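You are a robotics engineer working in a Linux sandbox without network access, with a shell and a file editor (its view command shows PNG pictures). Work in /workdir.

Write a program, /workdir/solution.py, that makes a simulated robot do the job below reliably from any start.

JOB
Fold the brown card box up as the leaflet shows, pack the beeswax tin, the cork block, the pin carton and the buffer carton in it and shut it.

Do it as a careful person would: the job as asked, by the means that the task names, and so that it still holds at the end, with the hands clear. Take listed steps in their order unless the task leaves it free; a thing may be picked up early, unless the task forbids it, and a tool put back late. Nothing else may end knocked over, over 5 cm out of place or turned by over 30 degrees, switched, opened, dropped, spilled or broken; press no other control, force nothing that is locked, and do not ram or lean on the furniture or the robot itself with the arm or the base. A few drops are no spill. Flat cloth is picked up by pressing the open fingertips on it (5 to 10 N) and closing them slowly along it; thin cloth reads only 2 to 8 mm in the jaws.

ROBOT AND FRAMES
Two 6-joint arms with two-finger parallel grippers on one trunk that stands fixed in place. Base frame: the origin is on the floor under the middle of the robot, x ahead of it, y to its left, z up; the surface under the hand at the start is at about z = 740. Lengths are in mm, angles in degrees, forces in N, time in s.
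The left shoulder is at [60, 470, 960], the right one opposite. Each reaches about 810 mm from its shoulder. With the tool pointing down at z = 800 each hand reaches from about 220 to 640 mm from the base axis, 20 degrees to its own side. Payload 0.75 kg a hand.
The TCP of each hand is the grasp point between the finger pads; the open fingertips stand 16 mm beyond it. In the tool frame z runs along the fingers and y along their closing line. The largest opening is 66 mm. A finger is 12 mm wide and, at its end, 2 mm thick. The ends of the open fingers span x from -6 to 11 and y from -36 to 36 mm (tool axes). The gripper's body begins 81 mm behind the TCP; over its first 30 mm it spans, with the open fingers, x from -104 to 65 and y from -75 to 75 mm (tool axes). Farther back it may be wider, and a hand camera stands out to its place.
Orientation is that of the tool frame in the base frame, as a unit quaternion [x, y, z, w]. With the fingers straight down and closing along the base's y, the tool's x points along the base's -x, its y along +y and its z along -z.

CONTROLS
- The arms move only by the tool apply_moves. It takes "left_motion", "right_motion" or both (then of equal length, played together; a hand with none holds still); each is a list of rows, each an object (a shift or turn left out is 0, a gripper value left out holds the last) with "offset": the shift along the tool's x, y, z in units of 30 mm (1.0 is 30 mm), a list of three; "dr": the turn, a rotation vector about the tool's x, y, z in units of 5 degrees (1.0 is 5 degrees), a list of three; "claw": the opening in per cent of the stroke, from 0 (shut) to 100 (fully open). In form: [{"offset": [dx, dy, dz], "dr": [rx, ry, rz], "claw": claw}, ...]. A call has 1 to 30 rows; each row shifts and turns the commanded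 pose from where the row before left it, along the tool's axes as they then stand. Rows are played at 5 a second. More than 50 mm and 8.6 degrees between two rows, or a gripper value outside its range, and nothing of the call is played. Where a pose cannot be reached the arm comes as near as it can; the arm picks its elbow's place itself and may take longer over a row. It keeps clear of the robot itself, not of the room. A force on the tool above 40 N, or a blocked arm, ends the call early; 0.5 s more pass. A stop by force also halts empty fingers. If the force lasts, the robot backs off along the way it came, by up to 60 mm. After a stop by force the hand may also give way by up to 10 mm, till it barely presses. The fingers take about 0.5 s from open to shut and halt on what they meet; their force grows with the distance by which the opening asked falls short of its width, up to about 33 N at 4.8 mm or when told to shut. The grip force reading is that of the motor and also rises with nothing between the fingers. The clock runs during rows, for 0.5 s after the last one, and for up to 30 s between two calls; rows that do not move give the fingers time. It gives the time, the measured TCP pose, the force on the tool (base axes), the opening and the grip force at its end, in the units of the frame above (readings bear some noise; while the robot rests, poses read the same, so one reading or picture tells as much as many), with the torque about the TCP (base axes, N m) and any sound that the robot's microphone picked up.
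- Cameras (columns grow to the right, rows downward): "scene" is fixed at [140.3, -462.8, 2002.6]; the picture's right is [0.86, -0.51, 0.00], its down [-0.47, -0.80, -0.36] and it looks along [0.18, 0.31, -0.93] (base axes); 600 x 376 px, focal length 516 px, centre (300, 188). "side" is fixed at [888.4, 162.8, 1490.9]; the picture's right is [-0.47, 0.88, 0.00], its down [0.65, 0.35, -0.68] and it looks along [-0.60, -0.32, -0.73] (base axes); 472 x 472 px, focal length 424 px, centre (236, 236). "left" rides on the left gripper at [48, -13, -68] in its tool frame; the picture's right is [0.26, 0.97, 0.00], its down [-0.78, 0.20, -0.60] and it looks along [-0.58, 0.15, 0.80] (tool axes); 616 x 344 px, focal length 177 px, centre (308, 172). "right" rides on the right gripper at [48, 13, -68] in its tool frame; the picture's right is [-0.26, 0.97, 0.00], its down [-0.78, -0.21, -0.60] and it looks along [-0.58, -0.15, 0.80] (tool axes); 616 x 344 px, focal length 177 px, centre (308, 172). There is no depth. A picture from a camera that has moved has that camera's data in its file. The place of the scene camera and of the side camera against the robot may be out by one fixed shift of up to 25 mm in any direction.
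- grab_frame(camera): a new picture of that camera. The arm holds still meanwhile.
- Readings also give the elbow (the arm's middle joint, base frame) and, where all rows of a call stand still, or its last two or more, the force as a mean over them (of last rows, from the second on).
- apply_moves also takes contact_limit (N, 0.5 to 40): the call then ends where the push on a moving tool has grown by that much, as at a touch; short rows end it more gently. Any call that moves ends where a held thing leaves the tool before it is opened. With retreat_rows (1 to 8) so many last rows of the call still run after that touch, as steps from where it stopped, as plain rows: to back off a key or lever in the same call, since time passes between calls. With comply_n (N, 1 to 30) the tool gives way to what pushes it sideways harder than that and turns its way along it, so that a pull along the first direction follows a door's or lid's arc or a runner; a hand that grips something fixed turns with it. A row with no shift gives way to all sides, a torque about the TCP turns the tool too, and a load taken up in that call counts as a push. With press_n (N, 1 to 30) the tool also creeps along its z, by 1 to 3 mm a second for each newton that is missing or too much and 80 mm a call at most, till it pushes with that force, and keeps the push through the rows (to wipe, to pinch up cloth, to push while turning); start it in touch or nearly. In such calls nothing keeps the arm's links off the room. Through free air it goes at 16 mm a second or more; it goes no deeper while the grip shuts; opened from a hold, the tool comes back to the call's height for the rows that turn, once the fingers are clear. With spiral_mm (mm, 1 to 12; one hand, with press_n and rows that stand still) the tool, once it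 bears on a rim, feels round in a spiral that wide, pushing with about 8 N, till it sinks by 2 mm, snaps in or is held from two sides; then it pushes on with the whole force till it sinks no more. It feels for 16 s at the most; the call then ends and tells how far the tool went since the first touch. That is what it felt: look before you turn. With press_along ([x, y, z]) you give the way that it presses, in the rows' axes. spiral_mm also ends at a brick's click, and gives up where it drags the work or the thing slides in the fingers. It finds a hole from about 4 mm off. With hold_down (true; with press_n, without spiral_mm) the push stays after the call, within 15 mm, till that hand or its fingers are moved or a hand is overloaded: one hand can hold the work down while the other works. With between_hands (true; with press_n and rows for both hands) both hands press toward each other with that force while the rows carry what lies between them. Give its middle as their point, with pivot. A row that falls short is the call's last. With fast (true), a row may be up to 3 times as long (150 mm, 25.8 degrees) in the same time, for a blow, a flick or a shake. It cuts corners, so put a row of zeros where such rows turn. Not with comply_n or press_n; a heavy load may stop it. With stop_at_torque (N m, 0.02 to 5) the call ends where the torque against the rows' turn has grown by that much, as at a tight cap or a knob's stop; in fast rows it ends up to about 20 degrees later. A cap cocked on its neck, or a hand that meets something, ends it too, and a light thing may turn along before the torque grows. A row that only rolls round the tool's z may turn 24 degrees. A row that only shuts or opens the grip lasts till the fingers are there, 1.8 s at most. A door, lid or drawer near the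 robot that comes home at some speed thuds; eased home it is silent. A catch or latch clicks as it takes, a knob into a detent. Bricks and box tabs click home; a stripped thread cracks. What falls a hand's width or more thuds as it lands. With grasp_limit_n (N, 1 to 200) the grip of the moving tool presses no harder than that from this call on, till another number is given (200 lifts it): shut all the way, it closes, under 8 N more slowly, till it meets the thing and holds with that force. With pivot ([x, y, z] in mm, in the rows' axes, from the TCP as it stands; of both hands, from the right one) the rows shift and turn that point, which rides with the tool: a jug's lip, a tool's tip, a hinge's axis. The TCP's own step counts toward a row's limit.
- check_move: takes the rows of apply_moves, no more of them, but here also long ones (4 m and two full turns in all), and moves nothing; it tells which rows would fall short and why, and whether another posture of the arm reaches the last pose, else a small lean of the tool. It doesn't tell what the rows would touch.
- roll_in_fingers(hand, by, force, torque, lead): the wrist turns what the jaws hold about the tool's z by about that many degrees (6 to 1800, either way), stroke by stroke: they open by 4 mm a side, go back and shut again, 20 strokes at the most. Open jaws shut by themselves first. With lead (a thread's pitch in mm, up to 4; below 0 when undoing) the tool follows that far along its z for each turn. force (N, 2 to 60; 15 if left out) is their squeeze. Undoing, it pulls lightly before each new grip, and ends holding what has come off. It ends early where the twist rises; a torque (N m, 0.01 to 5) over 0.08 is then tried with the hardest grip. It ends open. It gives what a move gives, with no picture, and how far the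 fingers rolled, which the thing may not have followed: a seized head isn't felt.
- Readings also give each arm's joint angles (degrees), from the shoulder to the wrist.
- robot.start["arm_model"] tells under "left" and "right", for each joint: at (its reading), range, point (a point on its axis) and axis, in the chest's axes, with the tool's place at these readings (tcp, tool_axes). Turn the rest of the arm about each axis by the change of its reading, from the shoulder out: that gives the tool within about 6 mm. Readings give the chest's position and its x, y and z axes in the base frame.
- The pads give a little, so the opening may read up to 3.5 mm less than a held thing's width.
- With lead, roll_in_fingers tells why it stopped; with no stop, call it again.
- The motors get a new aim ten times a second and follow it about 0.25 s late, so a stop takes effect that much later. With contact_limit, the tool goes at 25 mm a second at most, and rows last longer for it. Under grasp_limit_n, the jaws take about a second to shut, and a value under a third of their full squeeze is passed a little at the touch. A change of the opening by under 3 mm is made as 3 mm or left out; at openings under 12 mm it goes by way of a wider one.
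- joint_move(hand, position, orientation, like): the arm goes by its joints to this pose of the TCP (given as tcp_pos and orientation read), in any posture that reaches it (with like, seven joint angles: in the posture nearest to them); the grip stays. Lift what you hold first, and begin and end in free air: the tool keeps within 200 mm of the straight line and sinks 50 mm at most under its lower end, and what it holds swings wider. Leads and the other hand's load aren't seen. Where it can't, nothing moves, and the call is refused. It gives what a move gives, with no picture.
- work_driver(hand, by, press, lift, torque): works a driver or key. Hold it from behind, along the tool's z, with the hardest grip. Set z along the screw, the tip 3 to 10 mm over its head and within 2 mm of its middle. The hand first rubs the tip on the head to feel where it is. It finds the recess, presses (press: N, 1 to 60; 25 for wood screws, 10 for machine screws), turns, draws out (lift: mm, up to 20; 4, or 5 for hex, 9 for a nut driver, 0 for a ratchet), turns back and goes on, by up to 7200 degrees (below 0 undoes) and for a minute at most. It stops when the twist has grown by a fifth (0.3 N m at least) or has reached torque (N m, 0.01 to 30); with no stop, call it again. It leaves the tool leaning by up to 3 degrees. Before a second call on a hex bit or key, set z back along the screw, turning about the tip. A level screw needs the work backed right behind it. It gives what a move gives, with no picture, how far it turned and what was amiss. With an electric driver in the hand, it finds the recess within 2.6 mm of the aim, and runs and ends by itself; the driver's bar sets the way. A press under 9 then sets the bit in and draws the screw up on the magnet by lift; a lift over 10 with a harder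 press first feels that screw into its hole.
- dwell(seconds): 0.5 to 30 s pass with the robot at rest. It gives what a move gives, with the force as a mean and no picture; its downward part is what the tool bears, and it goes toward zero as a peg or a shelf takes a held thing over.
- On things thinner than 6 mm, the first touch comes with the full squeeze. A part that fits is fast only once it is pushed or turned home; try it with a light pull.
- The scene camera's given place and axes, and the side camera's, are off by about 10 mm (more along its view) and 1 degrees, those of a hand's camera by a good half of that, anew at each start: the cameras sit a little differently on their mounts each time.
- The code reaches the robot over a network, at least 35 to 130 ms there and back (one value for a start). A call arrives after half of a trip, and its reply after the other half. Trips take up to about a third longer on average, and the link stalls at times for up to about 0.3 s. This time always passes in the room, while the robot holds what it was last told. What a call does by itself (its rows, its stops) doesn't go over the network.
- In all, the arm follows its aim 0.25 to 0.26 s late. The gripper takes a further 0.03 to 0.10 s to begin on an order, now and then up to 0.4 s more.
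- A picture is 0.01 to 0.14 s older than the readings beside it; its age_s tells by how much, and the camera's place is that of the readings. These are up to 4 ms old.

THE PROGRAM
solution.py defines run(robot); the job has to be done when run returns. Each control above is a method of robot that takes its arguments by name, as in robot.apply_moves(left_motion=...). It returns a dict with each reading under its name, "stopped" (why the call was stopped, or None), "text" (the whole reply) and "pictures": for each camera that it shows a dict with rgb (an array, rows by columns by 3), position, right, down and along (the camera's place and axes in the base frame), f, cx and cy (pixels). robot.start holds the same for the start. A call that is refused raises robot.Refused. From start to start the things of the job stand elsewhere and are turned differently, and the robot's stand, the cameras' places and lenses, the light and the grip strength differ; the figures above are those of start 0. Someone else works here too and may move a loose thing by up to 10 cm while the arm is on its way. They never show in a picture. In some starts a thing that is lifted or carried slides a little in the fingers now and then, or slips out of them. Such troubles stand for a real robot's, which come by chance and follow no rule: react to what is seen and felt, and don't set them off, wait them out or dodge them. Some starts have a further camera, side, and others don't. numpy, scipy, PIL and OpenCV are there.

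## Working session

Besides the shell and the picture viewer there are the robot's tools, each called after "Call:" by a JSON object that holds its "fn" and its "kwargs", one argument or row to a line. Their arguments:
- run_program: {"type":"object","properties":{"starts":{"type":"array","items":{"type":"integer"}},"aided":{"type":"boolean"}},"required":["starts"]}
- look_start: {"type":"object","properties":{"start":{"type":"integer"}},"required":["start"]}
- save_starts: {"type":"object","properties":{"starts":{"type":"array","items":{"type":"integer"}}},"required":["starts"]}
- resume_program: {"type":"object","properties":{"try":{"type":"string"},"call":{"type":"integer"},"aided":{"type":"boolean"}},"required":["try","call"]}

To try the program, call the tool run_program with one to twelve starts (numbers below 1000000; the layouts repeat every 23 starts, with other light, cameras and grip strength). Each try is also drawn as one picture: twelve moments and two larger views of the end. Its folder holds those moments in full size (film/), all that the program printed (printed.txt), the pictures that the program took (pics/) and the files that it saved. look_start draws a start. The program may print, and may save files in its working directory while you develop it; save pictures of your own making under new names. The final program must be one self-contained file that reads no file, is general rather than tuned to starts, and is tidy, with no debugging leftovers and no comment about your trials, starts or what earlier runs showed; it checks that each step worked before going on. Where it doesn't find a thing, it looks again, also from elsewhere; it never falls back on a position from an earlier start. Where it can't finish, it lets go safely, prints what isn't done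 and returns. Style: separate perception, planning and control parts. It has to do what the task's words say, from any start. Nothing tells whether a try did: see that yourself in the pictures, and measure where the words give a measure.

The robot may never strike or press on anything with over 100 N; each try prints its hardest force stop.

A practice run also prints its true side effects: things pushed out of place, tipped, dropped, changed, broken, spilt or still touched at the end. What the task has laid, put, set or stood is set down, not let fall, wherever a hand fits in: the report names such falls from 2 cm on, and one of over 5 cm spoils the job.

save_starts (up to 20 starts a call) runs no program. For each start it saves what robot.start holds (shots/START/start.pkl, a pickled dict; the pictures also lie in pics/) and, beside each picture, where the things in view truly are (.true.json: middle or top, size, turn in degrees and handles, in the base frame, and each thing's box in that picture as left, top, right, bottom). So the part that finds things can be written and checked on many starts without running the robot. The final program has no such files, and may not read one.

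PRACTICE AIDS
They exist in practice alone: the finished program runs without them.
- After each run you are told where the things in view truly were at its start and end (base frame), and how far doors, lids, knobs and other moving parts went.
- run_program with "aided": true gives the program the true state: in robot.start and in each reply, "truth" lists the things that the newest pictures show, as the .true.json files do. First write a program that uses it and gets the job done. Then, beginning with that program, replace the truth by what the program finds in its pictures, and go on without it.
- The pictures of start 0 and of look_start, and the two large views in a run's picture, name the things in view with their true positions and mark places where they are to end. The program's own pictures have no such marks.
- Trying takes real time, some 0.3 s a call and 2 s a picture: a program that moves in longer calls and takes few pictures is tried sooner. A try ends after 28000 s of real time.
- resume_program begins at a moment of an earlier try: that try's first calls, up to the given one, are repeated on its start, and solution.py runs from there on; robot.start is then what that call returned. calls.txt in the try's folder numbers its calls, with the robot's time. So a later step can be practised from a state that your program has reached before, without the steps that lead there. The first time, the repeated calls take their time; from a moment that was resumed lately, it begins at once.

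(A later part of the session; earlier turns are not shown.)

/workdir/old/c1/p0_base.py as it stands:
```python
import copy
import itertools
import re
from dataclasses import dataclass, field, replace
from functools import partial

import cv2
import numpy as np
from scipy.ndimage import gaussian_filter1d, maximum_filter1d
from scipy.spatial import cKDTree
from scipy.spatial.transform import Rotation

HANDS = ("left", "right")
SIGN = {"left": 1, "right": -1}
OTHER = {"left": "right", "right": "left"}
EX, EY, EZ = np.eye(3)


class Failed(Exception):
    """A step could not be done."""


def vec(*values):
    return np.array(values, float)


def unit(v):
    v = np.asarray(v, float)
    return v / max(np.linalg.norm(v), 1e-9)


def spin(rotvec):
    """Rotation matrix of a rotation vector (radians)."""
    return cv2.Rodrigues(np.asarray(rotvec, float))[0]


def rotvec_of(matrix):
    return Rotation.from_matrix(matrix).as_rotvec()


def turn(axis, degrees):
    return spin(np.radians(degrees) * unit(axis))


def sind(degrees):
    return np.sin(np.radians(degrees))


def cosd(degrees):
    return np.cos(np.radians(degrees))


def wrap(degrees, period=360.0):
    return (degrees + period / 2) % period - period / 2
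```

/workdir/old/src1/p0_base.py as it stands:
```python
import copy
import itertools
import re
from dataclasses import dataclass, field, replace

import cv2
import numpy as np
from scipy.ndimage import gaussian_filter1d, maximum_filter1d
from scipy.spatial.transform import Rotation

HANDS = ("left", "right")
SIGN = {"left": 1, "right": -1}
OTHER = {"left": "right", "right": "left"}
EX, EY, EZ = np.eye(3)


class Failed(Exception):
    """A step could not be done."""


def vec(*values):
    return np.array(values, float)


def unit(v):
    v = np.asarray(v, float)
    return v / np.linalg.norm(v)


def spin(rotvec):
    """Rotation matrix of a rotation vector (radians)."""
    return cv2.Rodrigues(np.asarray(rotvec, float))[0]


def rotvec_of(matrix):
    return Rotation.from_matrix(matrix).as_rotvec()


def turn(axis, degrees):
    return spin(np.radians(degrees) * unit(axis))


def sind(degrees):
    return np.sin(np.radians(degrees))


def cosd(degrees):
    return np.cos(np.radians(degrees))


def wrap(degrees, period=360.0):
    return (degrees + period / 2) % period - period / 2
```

```bash
cd /workdir && ls && wc -l src/*.py && cat src/p0_base.py src/p1_model.py
```

```text
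L
R
S
__pycache__
an1.py
an2.py
an3.py
an4.py
an5.py
avg.npy
avg.py
col.py
dev.py
dry.py
dv.py
ed.py
ex.py
fits.pkl
geo0.py
kin.py
mont.py
old
old_p2_see.py
pics
pv.py
rect.py
runs
shots
solution.py
src
start0
t1.py
t10.py
t11.py
t2.py
t3.py
t4.py
t5.py
t6.py
t7.py
t8.py
t9.py
v
vf.py
   55 src/p0_base.py
  200 src/p1_model.py
  555 src/p2_see.py
  256 src/p3_control.py
  201 src/p4_plan.py
  329 src/p5_fold.py
   89 src/p8_job.py
 1685 total
import copy
import itertools
import re
from contextlib import suppress
from dataclasses import dataclass, field, replace
from functools import partial

import cv2
import numpy as np
from scipy.ndimage import gaussian_filter1d, maximum_filter1d
from scipy.spatial import cKDTree
from scipy.spatial.transform import Rotation

HANDS = ("left", "right")
SIGN = {"left": 1, "right": -1}
OTHER = {"left": "right", "right": "left"}
EX, EY, EZ = np.eye(3)


class Failed(Exception):
    """A step could not be done."""


def vec(*values):
    return np.array(values, float)


def unit(v):
    v = np.asarray(v, float)
    return v / max(np.linalg.norm(v), 1e-9)


def spin(rotvec):
    """Rotation matrix of a rotation vector (radians)."""
    return cv2.Rodrigues(np.asarray(rotvec, float))[0]


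def rotvec_of(matrix):
    return Rotation.from_matrix(matrix).as_rotvec()


def turn(axis, degrees):
    return spin(np.radians(degrees) * unit(axis))


def sind(degrees):
    return np.sin(np.radians(degrees))


def cosd(degrees):
    return np.cos(np.radians(degrees))


def wrap(degrees, period=360.0):
    return (degrees + period / 2) % period - period / 2
from p0_base import *

# ----------------------------------------------------------------------------
# The box. Its frame lies on the table under the middle of the base, with X
# toward the lid, Y to the left and Z up.
# ----------------------------------------------------------------------------

TABLE = 740.0
CARD = 3.0


@dataclass
class Panel:
    parent: str
    hinge: np.ndarray       # a point on its crease
    out: np.ndarray         # from the crease toward the free edge, when flat
    outline: np.ndarray

    def __post_init__(self):
        self.axis = np.cross(self.out, EZ)


def make_panels():
    panels = {}

    def add(name, parent, hinge, out, outline):
        panels[name] = Panel(parent, vec(*hinge, CARD / 2), out, np.array(outline, float))

    def strip(x0, y0, x1, y1):
        return [(x0, -y0), (x1, -y1), (x1, y1), (x0, y0)]

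    add("base", "", (0, 0), EX, strip(-61.5, 106.5, 61.5, 106.5))
    add("front wall", "base", (-61.5, 0), -EX, strip(-61.5, 106.5, -104.6, 106.5))
    add("wall top", "front wall", (-104.6, 0), -EX, strip(-104.6, 104, -111.1, 104))
    add("inner wall", "wall top", (-111.1, 0), -EX, strip(-111.1, 103.5, -150.5, 100))
    add("back wall", "base", (61.5, 0), EX, strip(61.5, 105.5, 104.7, 105.5))
    add("lid", "back wall", (104.7, 0), EX, strip(104.7, 102, 217.5, 102))
    add("flap", "lid", (217.5, 0), EX, strip(217.5, 96, 252.5, 85.5))
    for hand, s in SIGN.items():
        side, flip = hand + " side", vec(1, s)
        add(side, "base", (0, s * 106.5), s * EY, flip * [
            (-58.3, 106.5), (58.3, 106.5), (58.3, 149.7), (-58.3, 149.7)])
        add(hand + " front ear", side, (-58.3, s * 128), -EX, flip * [
            (-58.3, 109.5), (-58.3, 147.6), (-94, 147.6), (-112.5, 138), (-112.5, 109.5)])
        add(hand + " back ear", side, (58.3, s * 128), EX, flip * [
            (58.3, 110), (58.3, 147.6), (90, 147.6), (109, 137.5), (109, 110)])
        add(hand + " wing", "lid", (160, s * 102), s * EY, flip * [
            (110, 102), (119, 117.5), (150, 137), (198, 137), (211, 102)])
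    return panels


def make_lines():
    """Cut edges (panel, ends, outward normal) and creases (ends) of the flat blank."""
    creases = {}
    for name, panel in PANELS.items():
        ends = panel.outline[np.abs((panel.outline - panel.hinge[:2]) @ panel.out[:2]) < 0.1]
        if panel.parent:
            creases[name] = np.insert(ends, 2, CARD / 2, axis=1)
    cuts = []
    for name, panel in PANELS.items():
        joined = [creases[n] for n in creases if name in (n, PANELS[n].parent)]
        slots = [np.array([(x, s * y) for x, y in SLOT]) for s in (1, -1) if name == "base"]
        for outline in [panel.outline] + slots:
            for start, end in zip(outline, np.roll(outline, -1, 0)):
                outward = unit((end - start)[::-1] * [1, -1])
                outward *= np.sign(outward @ (start - outline.mean(0))) * (1 if outline is panel.outline else -1)
                if not any(np.abs((ends[:, :2] - start) @ outward).max() < 0.1 for ends in joined):
                    cuts.append((name, start, end, outward))
    return cuts, creases


PANELS = make_panels()
SLOT = [(-57.5, 40), (-52.5, 40), (-52.5, 76), (-57.5, 76)]
CUTS, CREASES = make_lines()


def beyond(name):
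    """A panel and all that hang on it."""
    return [name] + [n for child, panel in PANELS.items() if panel.parent == name for n in beyond(child)]


def panel_frames(angles):
    """Turn and shift that carry each panel from the flat blank to its folded place."""
    frames = {"": (np.eye(3), np.zeros(3))}
    for name, panel in PANELS.items():
        rot, shift = frames[panel.parent]
        fold = turn(panel.axis, angles.get(name, 0.0))
        frames[name] = rot @ fold, shift + rot @ (panel.hinge - fold @ panel.hinge)
    return frames


@dataclass
class Box:
    """Where the box is and how far each crease is folded. The root panel lies on the table."""
    origin: np.ndarray
    heading: float
    angles: dict = field(default_factory=lambda: dict.fromkeys(CREASES, 0.0))
    root: str = "base"

    @property
    def rot(self):
        return turn(EZ, self.heading)

    def at(self, *point):
        return self.origin + self.rot @ np.ravel(point)

    def frames(self):
        frames = panel_frames(self.angles)
        rot = self.rot @ frames[self.root][0].T
        shift = self.origin - rot @ frames[self.root][1]
        return {name: (rot @ frames[name][0], rot @ frames[name][1] + shift) for name in PANELS}


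# ----------------------------------------------------------------------------
# The goods and the arms
# ----------------------------------------------------------------------------

BOARD = 9.0         # thickness of the boards that the goods lie on
ITEM_HEIGHT = 18.0
TIP = 16.0          # fingertips beyond the TCP
STROKE = 66.0       # largest opening
JOINTS = [0, 1, 3, 4, 5, 6]


def rectangle(length, width):
    return np.array([(-1, -1), (1, -1), (1, 1), (-1, 1)]) * vec(length, width) / 2


def circle(diameter):
    return np.array([(cosd(a), sind(a)) for a in range(0, 360, 20)]) * diameter / 2


@dataclass
class Item:
    hand: str
    colour: str
    width: float            # between the fingers
    outline: np.ndarray
    label: np.ndarray = None

    @property
    def round(self):
        return len(self.outline) > 4


ITEMS = {"beeswax tin": Item("left", "yellow", 51, circle(51), circle(45)),
         "cork block": Item("left", "brown", 36, rectangle(56, 36)),
         "pin carton": Item("right", "blue", 36, rectangle(56, 36), rectangle(46, 25)),
         "buffer carton": Item("right", "green", 36, rectangle(56, 36), rectangle(46, 25))}


class Chain:
    """Kinematics of one arm, up to the middle between the fingertips."""

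    def __init__(self, model, chest):
        self.rest = np.radians(np.array(model["at"])[JOINTS])
        self.limits = np.radians(np.array(model["range"])[JOINTS])
        self.points = np.array(model["point"])[JOINTS] + chest
        self.axes = np.array([unit(a) for a in np.array(model["axis"])[JOINTS]])
        self.tool = Rotation.from_matrix(np.array(model["tool_axes"]).T).as_matrix()
        self.tip = np.array(model["tcp"]) + chest + TIP * self.tool[:, 2]

    def forward(self, q):
        """Tip, tool axes and Jacobian at the joint angles q."""
        rot, shift = np.eye(3), np.zeros(3)
        points, axes = np.zeros((6, 3)), np.zeros((6, 3))
        for i in range(6):
            points[i], axes[i] = rot @ self.points[i] + shift, rot @ self.axes[i]
            rot = rot @ spin(self.axes[i] * (q[i] - self.rest[i]))
            shift = points[i] - rot @ self.points[i]
        tip = rot @ self.tip + shift
        return tip, rot @ self.tool, np.vstack([np.cross(axes, tip - points).T, axes.T])

    def inverse(self, tip, rot, q):
        """Joint angles near q for a pose, and by how much they miss it."""
        weight = vec(1, 1, 1, 200, 200, 200)
        for _ in range(60):
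            at, axes, jac = self.forward(q)
            miss = weight * np.r_[tip - at, rotvec_of(rot @ axes.T)]
            if np.linalg.norm(miss) < 0.02:
                break
            jac = jac * weight[:, None]
            step = np.linalg.solve(jac.T @ jac + 25 * np.eye(6), jac.T @ miss)
            q = np.clip(q + step / max(1, np.abs(step).max() / 0.3), *self.limits.T)
        return q, np.linalg.norm(miss)

    def posture(self, tip, rot):
        """Joint angles for a pose with the elbow up and the wrist unflipped, and by how much they miss it."""
        q = self.rest * [1, 1, 1, 1, 1, 0]
        q[0] = self.bearing(tip)
        swing = self.forward(q)[1].T @ rot
        q[5] = np.arctan2(swing[1, 0] - swing[0, 1], swing[0, 0] + swing[1, 1]) * np.sign(self.axes[5] @ self.tool[:, 2])
        tries = (self.inverse(tip, rot, q + [0, 0, 0, 0, 0, turns]) for turns in (0, -np.sign(q[5]) * np.pi))
        first = next(tries)
        return first if first[1] < 1 else min(first, *tries, key=lambda found: found[1])

    def bearing(self, tip):
        """The angle of the first joint at which the arm points at a place."""
        now, wanted = (np.arctan2(*(point - self.points[0])[1::-1]) for point in (self.tip, tip))
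        return self.rest[0] + (wanted - now) * np.sign(self.axes[0][2])
```

```bash
cd /workdir && cat src/p3_control.py src/p4_plan.py
```

```text
from p2_see import *

# ----------------------------------------------------------------------------
# Control
# ----------------------------------------------------------------------------

STIFFNESS = vec(66, 300, 250, 50, 50, 20)                   # N m / rad
FRICTION = np.radians([0.10, 0.10, 0.42, 0.15, 0.24, 0.17])  # lag of a moving joint
SAG = np.radians([0.0, 0.05, 0.45, 0.0, 0.0, 0.0])          # rest beyond the command
FRICTION_BY_REACH = np.radians([0, 1.55, 0, 0, 0, 0]) / 1000  # more of both for each mm
SAG_BY_REACH = np.radians([0, 2.1, 0, 0, 0, 0]) / 1000
WRIST = 216.0               # behind the fingertips
LONGEST_STRETCH = 590.0     # from the shoulder to the wrist


@dataclass
class Goal:
    """Where the middle between the fingertips is to be, and how it is to push."""
    tip: np.ndarray
    rot: np.ndarray
    gap: float = 0.0
    force: np.ndarray = field(default_factory=lambda: np.zeros(3))

    def moved(self, shift):
        return replace(self, tip=self.tip + shift)

    def pushing(self, force):
        return replace(self, force=force * np.ones(3))

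    def opened(self, gap):
        return replace(self, gap=gap)

    def toward(self, other, part):
        swing = rotvec_of(other.rot @ self.rot.T)
        return Goal(self.tip + part * (other.tip - self.tip), spin(part * swing) @ self.rot,
                    self.gap + part * (other.gap - self.gap),
                    self.force + part * (other.force - self.force))


class Arm:
    """One soft arm: turns goals into rows, allowing for sag, friction and give."""

    def __init__(self, hand, reading):
        self.hand = hand
        self.chain = Chain(reading["arm_model"][hand], np.array(reading["chest position"]))
        self.offsets = np.zeros(6)  # true joint angles less those read
        self.sag = SAG.copy()
        self.slip = np.zeros(6)     # the way each joint last moved, -1 to 1
        self.trail = []             # goals passed since the fingers took hold of something
        self.read(reading)
        self.restart()

    def read(self, reading):
        rot = Rotation.from_quat(reading[self.hand + "_orientation"]).as_matrix()
        tip = np.array(reading[self.hand + "_tcp_pos"]) + TIP * rot[:, 2]
        near = np.radians(np.array(reading[self.hand + "_joint angles"])[JOINTS])
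        self.q = self.chain.inverse(tip, rot, near)[0]
        self.tip, self.rot = self.pose(self.q)
        self.gap = reading[self.hand + "_grip_width"]
        self.push = -np.array(reading[self.hand + "_wrist_force"])

    def restart(self):
        """Take the pose as read for the command, as the robot does after a stop."""
        self.command = self.tcp_at(self.q - self.droop(self.q))
        self.adrift = True
        self.aim = self.q.copy()
        self.goal = Goal(self.tip, self.rot, self.gap if self.gap > 3.5 else 0.0)

    def calibrate(self, offsets):
        self.offsets = offsets
        self.tip, self.rot = self.pose(self.q)
        self.goal = Goal(*self.pose(self.aim), self.goal.gap, self.goal.force)

    def pose(self, q):
        return self.chain.forward(q + self.offsets)[:2]

    def tcp_at(self, q):
        tip, rot, _ = self.chain.forward(q)
        return tip - TIP * rot[:, 2], rot

    def joints_for(self, goal, near=None):
        solve = self.chain.posture if near is None else partial(self.chain.inverse, q=near + self.offsets)
        q, miss = solve(goal.tip, goal.rot)
        if miss > 3:
            raise Failed(f"the {self.hand} hand cannot reach {np.round(goal.tip)}")
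        return q - self.offsets

    def glide(self, *goals, straight=False):
        """Goals through the given ones, with even turns of the joints or with the tip going straight."""
        path, q, last = [], self.aim, self.goal
        for goal in goals:
            end = self.joints_for(goal)
            count = int(np.degrees(np.abs(end - q).max()) / 6) + 1
            for part in np.arange(1, count + 1) / count:
                (tip, rot), direct = self.pose(q + part * (end - q)), last.toward(goal, part)
                path.append(Goal(direct.tip if straight else tip, rot, direct.gap))
            q, last = end, goal
        return path

    def strain(self, goal):
        """How awkward a pose is: 0 if easy, and over 1 near the end of the arm's reach or of a joint."""
        q, miss = self.chain.posture(goal.tip, goal.rot)
        margin = np.degrees(np.minimum(q - self.chain.limits[:, 0], self.chain.limits[:, 1] - q).min())
        stretch = np.linalg.norm(goal.tip - WRIST * goal.rot[:, 2] - self.chain.points[1])
        return miss + max(20 - margin, 0) / 12 + max(stretch - LONGEST_STRETCH + 40, 0) / 40

    def steps(self, goal, step, swing):
        angle = np.degrees(np.linalg.norm(rotvec_of(goal.rot @ self.goal.rot.T)))
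        return int(np.ceil(max(np.linalg.norm(goal.tip - self.goal.tip) / step, angle / swing,
                               np.linalg.norm(goal.force - self.goal.force) / 6, 1e-3)))

    def command_for(self, goal):
        """Command that brings the arm on to a goal close to the last one."""
        q = self.joints_for(goal, self.aim)
        lever = self.chain.forward(q)[2][:3].T / 1000 / STIFFNESS[:, None]
        motion = q - self.aim + 0.3 * lever @ (goal.force - self.goal.force)
        self.slip = np.clip(self.slip + motion / np.radians(0.08), -1, 1)
        self.aim, self.goal = q, goal
        lag = (FRICTION + self.reach(q) * FRICTION_BY_REACH) * self.slip
        return self.tcp_at(q - self.droop(q) + lag + lever @ goal.force)

    def reach(self, q):
        """Lever of the gripper's weight about the shoulder."""
        _, rot, jac = self.chain.forward(q)
        return abs(jac[2, 1] - np.cross(jac[3:, 1], 130 * rot[:, 2])[2])

    def droop(self, q):
        return self.sag + self.reach(q) * SAG_BY_REACH

    def way_to(self, command):
        """Shift and turn, in the units of a row, from the last command to this one."""
        position, rot = self.command
        return (rot.T @ (command[0] - position) / 30,
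                np.degrees(rotvec_of(rot.T @ command[1])) / 5)

    def row(self, command, part, gap):
        """A row that goes the given part of the way to a command."""
        offset, swing = (np.round(part * v, 2) for v in self.way_to(command))
        position, rot = self.command
        self.command = position + rot @ offset * 30, rot @ spin(np.radians(swing * 5))
        return {"offset": offset.tolist(), "dr": swing.tolist(),
                "claw": float(np.clip(100 * gap / STROKE, 0, 100))}

    def learn_sag(self, again):
        """In free air, what is left of the miss is sag. A joint that has gone too far stays put, so it tells once."""
        miss = self.q - self.aim
        self.sag += 0.6 * miss * (miss * self.slip < 0 if again else 1)


class Rig:
    """Both arms and the cameras. Paths are goals, or lists of them, by hand."""

    def __init__(self, robot):
        self.robot = robot
        self.reading = robot.start
        self.arms = {hand: Arm(hand, robot.start) for hand in HANDS}
        self.clicks = 0

    def __getitem__(self, hand):
        return self.arms[hand]

    def take(self, reading):
        self.reading = reading
        self.clicks += sum(line.count("click") for line in reading["text"].split("\n") if "heard" in line)
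        for arm in self.arms.values():
            arm.read(reading)

    def shot(self, camera):
        picture = self.robot.grab_frame(camera=camera)["pictures"][camera]
        if camera in HANDS:
            return Shot(camera, picture, self[camera].chain, self[camera].q)
        return Shot(camera, picture)

    def wait(self, seconds):
        self.take(self.robot.dwell(seconds=seconds))

    def anchor(self, hand):
        """In free air, make the robot's command a known one again."""
        arm = self[hand]
        command = arm.tcp_at(arm.aim - arm.droop(arm.aim) + arm.sag - SAG)
        try:
            self.take(self.robot.joint_move(
                hand=hand, position=command[0].tolist(),
                orientation=Rotation.from_matrix(command[1]).as_quat().tolist(),
                like=np.insert(np.degrees(arm.aim), 2, 0.0).tolist()))
        except self.robot.Refused:
            return
        arm.command, arm.sag, arm.adrift = command, SAG.copy(), False

    def move(self, paths, step=35.0, swing=6.5, rest=0, carrying=False, **options):
        """Play paths in rows of at most so many mm and degrees, and rest for some rows."""
        paths = {h: p if isinstance(p, list) else [p] for h, p in paths.items()}
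        stages = [{hand: path[min(i, len(path) - 1)] for hand, path in paths.items()}
                  for i in range(max(map(len, paths.values())))]
        for _ in range(5):
            held = {hand: arm.goal for hand, arm in self.arms.items() if arm.goal.force.any()}
            left, why = self.play(stages, step, swing, rest, options)
            for hand in paths:
                if self[hand].trail:
                    self[hand].trail += [stage[hand] for stage in stages[:len(stages) - len(left)]]
            if not left:
                return
            if carrying or "left the tool" not in why:
                break
            stages = [{**held, **stage} for stage in left]
        raise Failed(why)

    def play(self, stages, step, swing, rest, options):
        """Gives the stages that a stop has left unplayed, and its reason."""
        rows, stage_of_row = {hand: [] for hand in stages[0]}, []
        arms = {hand: copy.copy(self[hand]) for hand in rows}
        for i, ends in enumerate(stages + rest * stages[-1:]):
            starts = {hand: arms[hand].goal for hand in ends}
            count = max(arms[hand].steps(end, step, swing) for hand, end in ends.items())
            for k in range(1, count + 1):
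                added = add_rows(rows, arms, {h: starts[h].toward(ends[h], k / count) for h in ends})
                stage_of_row += added * [min(i, len(stages) - 1)]
        for hand, arm in arms.items():
            vars(self[hand]).update(vars(arm))
        for i in range(0, len(stage_of_row), 30):
            self.take(self.robot.apply_moves(**{hand + "_motion": rows[hand][i:i + 30] for hand in rows}, **options))
            text = self.reading["text"]
            if self.reading["stopped"] or "out of reach" in text:
                for arm in self.arms.values():
                    arm.restart()
                row = re.search(r"row (\d+)", text)
                return (stages[stage_of_row[i + (int(row[1]) - 1 if row else 0)]:],
                        self.reading["stopped"] or "a pose was out of reach")
        return [], None

    def place(self, paths, within=2.5, **options):
        """Move through free air and settle on the last goal."""
        self.move(paths, **options)
        for tries in range(3):
            for hand in paths:
                self[hand].learn_sag(again=tries > 0)
            paths = {h: self[h].goal for h in paths if np.linalg.norm(self[h].tip - self[h].goal.tip) > within}
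            if tries == 2 or not paths:
                break
            self.move(paths, **options)

    def travel(self, goals, straight=False, **options):
        """Glide through free air; a hand's goal may be a list of goals to pass."""
        self.place({hand: self[hand].glide(*(goal if isinstance(goal, list) else [goal]), straight=straight)
                    for hand, goal in goals.items()}, **{"within": 8.0, **options})


def add_rows(rows, arms, goals):
    """Add as many rows as it takes to command the goals."""
    ends = {hand: arms[hand].command_for(goal) for hand, goal in goals.items()}
    longest = max(np.linalg.norm(v) for hand in goals for v in arms[hand].way_to(ends[hand]))
    count = int(longest / 1.6) + 1
    for left in range(count, 0, -1):
        for hand, end in ends.items():
            rows[hand].append(arms[hand].row(end, 1 / left, goals[hand].gap))
    return count
from p3_control import *

# ----------------------------------------------------------------------------
# Planning: poses and places. A place is an x, a y and a heading on the table.
# ----------------------------------------------------------------------------

USUAL_SITE = vec(340, -40, 0)


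def tool(lean_x, lean_y, closing):
    """Tool axes for fingers that point down, but by some degrees toward +X and +Y."""
    z = unit([np.tan(np.radians(lean_x)), np.tan(np.radians(lean_y)), -1])
    y = unit(closing - z * (z @ closing))
    return np.column_stack([np.cross(y, z), y, z])


def goal_at(place, point, rot, gap=0.0, force=(0, 0, 0), finger=None):
    """A goal given in the frame of a place. With finger, the tip on that side is at the point."""
    frame, point = turn(EZ, place[2]), np.array(point, float)
    if finger is not None:
        point -= np.sign(rot[:, 1] @ finger) * gap / 2 * rot[:, 1]
    return Goal(vec(place[0], place[1], TABLE) + frame @ point, frame @ rot, gap, frame @ np.array(force, float))


def ray(degrees, level=EX):
    """The direction that is so many degrees up from a level one."""
    return cosd(degrees) * level + sind(degrees) * EZ


def sweep(start, end, step):
    """Values after the start, up to the end, at most a step apart."""
    return np.linspace(start, end, int(abs(end - start) / step) + 2)[1:]


def both(function):
    return {hand: function(hand) for hand in HANDS}


class Room:
    """Where the flat blank can lie without touching anything else on the table."""

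    def __init__(self, obstacles):
        self.tree = cKDTree(np.vstack([obstacles[:, :2], [(2000, 0)]]))
        self.outline = np.vstack([np.linspace(start, end, 6) for _, start, end, _ in CUTS])
        self.finger_spots = np.array([(0, 163), (0, -163), (77, 152), (77, -152)])

    def clearance(self, place, points):
        return self.tree.query(points @ turn(EZ, place[2])[:2, :2].T + place[:2])[0].min()

    def site(self):
        """The place for the work: within easy reach, and with room for the fingers."""
        def cost(place):
            tight = max(14 - self.clearance(place, self.outline), 0)
            cramped = max(14 - self.clearance(place, self.finger_spots), 0)
            return tight ** 2 + cramped ** 2 + np.sum(((place - USUAL_SITE) / vec(3, 20, 2)) ** 2)
        return min(map(np.array, itertools.product(range(328, 341, 3), range(-130, 31, 5), range(-6, 7, 2))), key=cost)

    def way(self, start, end):
        """Places to slide the blank through."""
        def through(middle):
            return np.vstack([np.linspace(start, middle, 5)[1:], np.linspace(middle, end, 5)[1:]])

        def cost(detour):
            places = through((start + end) / 2 + detour)
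            return (sum(max(12 - self.clearance(place, self.outline), 0) ** 2 for place in places)
                    + np.sum((detour / vec(20, 20, 8)) ** 2))
        detours = map(np.array, itertools.product((-20, 0, 20), (-30, -15, 0, 15, 30), (-8, 0, 8)))
        return through((start + end) / 2 + min(detours, key=cost))


# ----------------------------------------------------------------------------
# Planning: looking
# ----------------------------------------------------------------------------

GOOD_FIT = 0.45


class Lookout:
    """Takes the hands where they see well, and keeps the belief up to date."""

    def __init__(self, rig):
        self.rig = rig
        self.belief = first_belief()
        self.expect()

    @property
    def place(self):
        return self.belief["box"]

    def angle(self, crease):
        return self.belief[crease][0]

    def accept(self, fit):
        self.belief = fit.belief
        for hand in HANDS:
            self.rig[hand].calibrate(np.radians(self.belief[hand + " joints"]))

    def park(self):
        """Take both arms out of the scene camera's view."""
        self.rig.travel(both(lambda h: Goal(vec(260, SIGN[h] * 680, 1000),
                                            turn(EZ, SIGN[h] * 35) @ tool(0, 0, EY), STROKE)), within=30)

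    def hover(self):
        """Take both hands to where their cameras see the whole box."""
        x = self.place[0] + (120 if self.belief.root == "lid" else 20)
        middle = (np.clip(x, 320, 440), np.clip(self.place[1], -130, 30), 0)
        self.rig.travel(both(lambda h: goal_at(middle, (0, SIGN[h] * 140, 175),
                                               tool(0, -15 * SIGN[h], SIGN[h] * EX), STROKE)))
        for hand in HANDS:
            if self.rig[hand].adrift:
                self.rig.anchor(hand)

    def hand_shots(self):
        return [self.rig.shot(hand) for hand in HANDS]

    def expecting(self, outcome, drift):
        """The belief after an outcome: a place, a root panel or angles of creases."""
        belief = self.belief.shifted()
        belief.loosen("box", drift)
        for name in CREASES:
            belief.loosen(name, drift[2] * (0.35 if self.angle(name) < 8 else 1.5))
        for name, value in outcome.items():
            if name == "root":
                belief.root = value
            else:
                belief.set(name, value, drift if name == "box" else min(3 + value / 6, 7))
        return belief

    def expect(self, *outcomes, unsure=(), drift=(4, 4, 2)):
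        """Note the outcomes that the next moves may have, and creases that may end at any angle."""
        self.outlook = list(outcomes) or [{}], unsure, vec(*drift)

    def glance(self):
        """Make sure, from where the hands are, that the box has stayed in its place."""
        fit = fit_edges(self.expecting({}, (1, 1, 0.5)), self.hand_shots(), ["box"], tries=100, reach=24)
        if fit.match.support()[0] < GOOD_FIT:
            self.expect()
            raise Failed("the box is not where it was")
        self.accept(fit)

    def survey(self, troubled=False):
        """Find the box again, and with it what has come of the last moves."""
        outcomes, unsure, drift = self.outlook
        if troubled:
            outcomes, drift = [outcome for outcome in outcomes if outcome] + [{}], 2 * drift
        priors = [self.expecting(outcome, drift) for outcome in outcomes]
        self.belief = priors[0]
        self.hover()
        shots = self.hand_shots()
        fit = best_fit(priors, shots, ["box"])
        if fit.match.support()[0] < GOOD_FIT:
            fit = self.search(priors, shots)
        for crease in unsure:
            found = {name: fit.belief[name] for name in ("box", *CREASES)} | {"root": fit.belief.root}
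            angles = [found[crease], *range(0, 121, 20)]
            fit = best_fit([self.expecting(found | {crease: a}, drift) for a in angles], shots, ["box"], tries=100)
        self.accept(fit)
        self.expect()

    def search(self, priors, shots):
        """Look for the box far round where it was expected."""
        def widely(shots):
            return max((find_box(prior, shots, prior["box"], (100, 100, 24)) for prior in priors),
                       key=lambda fit: fit.worth)
        fit = widely(shots)
        if fit.match.support()[0] < GOOD_FIT:
            self.park()
            self.belief = widely([self.rig.shot("scene")]).belief
            self.hover()
            fit = fit_edges(self.expecting({}, (6, 6, 2)), self.hand_shots(), ["box"])
        if fit.match.support()[0] < GOOD_FIT - 0.04:
            raise Failed("the box cannot be made out")
        return fit

    def first_look(self):
        """Find the blank and what stands round it, and where each camera sees its fingertips."""
        self.park()
        scene = self.rig.shot("scene")
        self.accept(find_box(self.belief, [scene], (330, -70, 0), (100, 100, 36)))
        self.hover()
        shots = self.hand_shots()
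        self.mind_fingers(shots)
        self.accept(fit_edges(self.expecting({}, (1, 1, 0.5)), shots, ["box"], tries=1500))
        self.scene = scene

    def mind_fingers(self, shots):
        for shot in shots:
            self.belief.measure(shot.finger_corners, shot.find_finger_corners(self.belief), 2.0)

    def calibrate(self):
        """Look at the blank in the postures of the work, to learn the arms' true angles."""
        middle = (USUAL_SITE[0], np.clip(self.place[1], -55, 55), 0)
        for x, lean_x, lean_y in ((0, 0, 12), (-15, -40, 0), (30, 35, 0)):
            self.rig.travel(both(lambda h: goal_at(middle, (x, SIGN[h] * 115, 75),
                                                   tool(lean_x, -SIGN[h] * lean_y, EY), STROKE)))
            shots = self.hand_shots()
            if lean_x <= 0:
                self.mind_fingers(shots)
            fit = fit_edges(self.belief, shots, ["box"], tries=1000)
            if fit.match.support()[0] >= GOOD_FIT:
                self.accept(fit)
```

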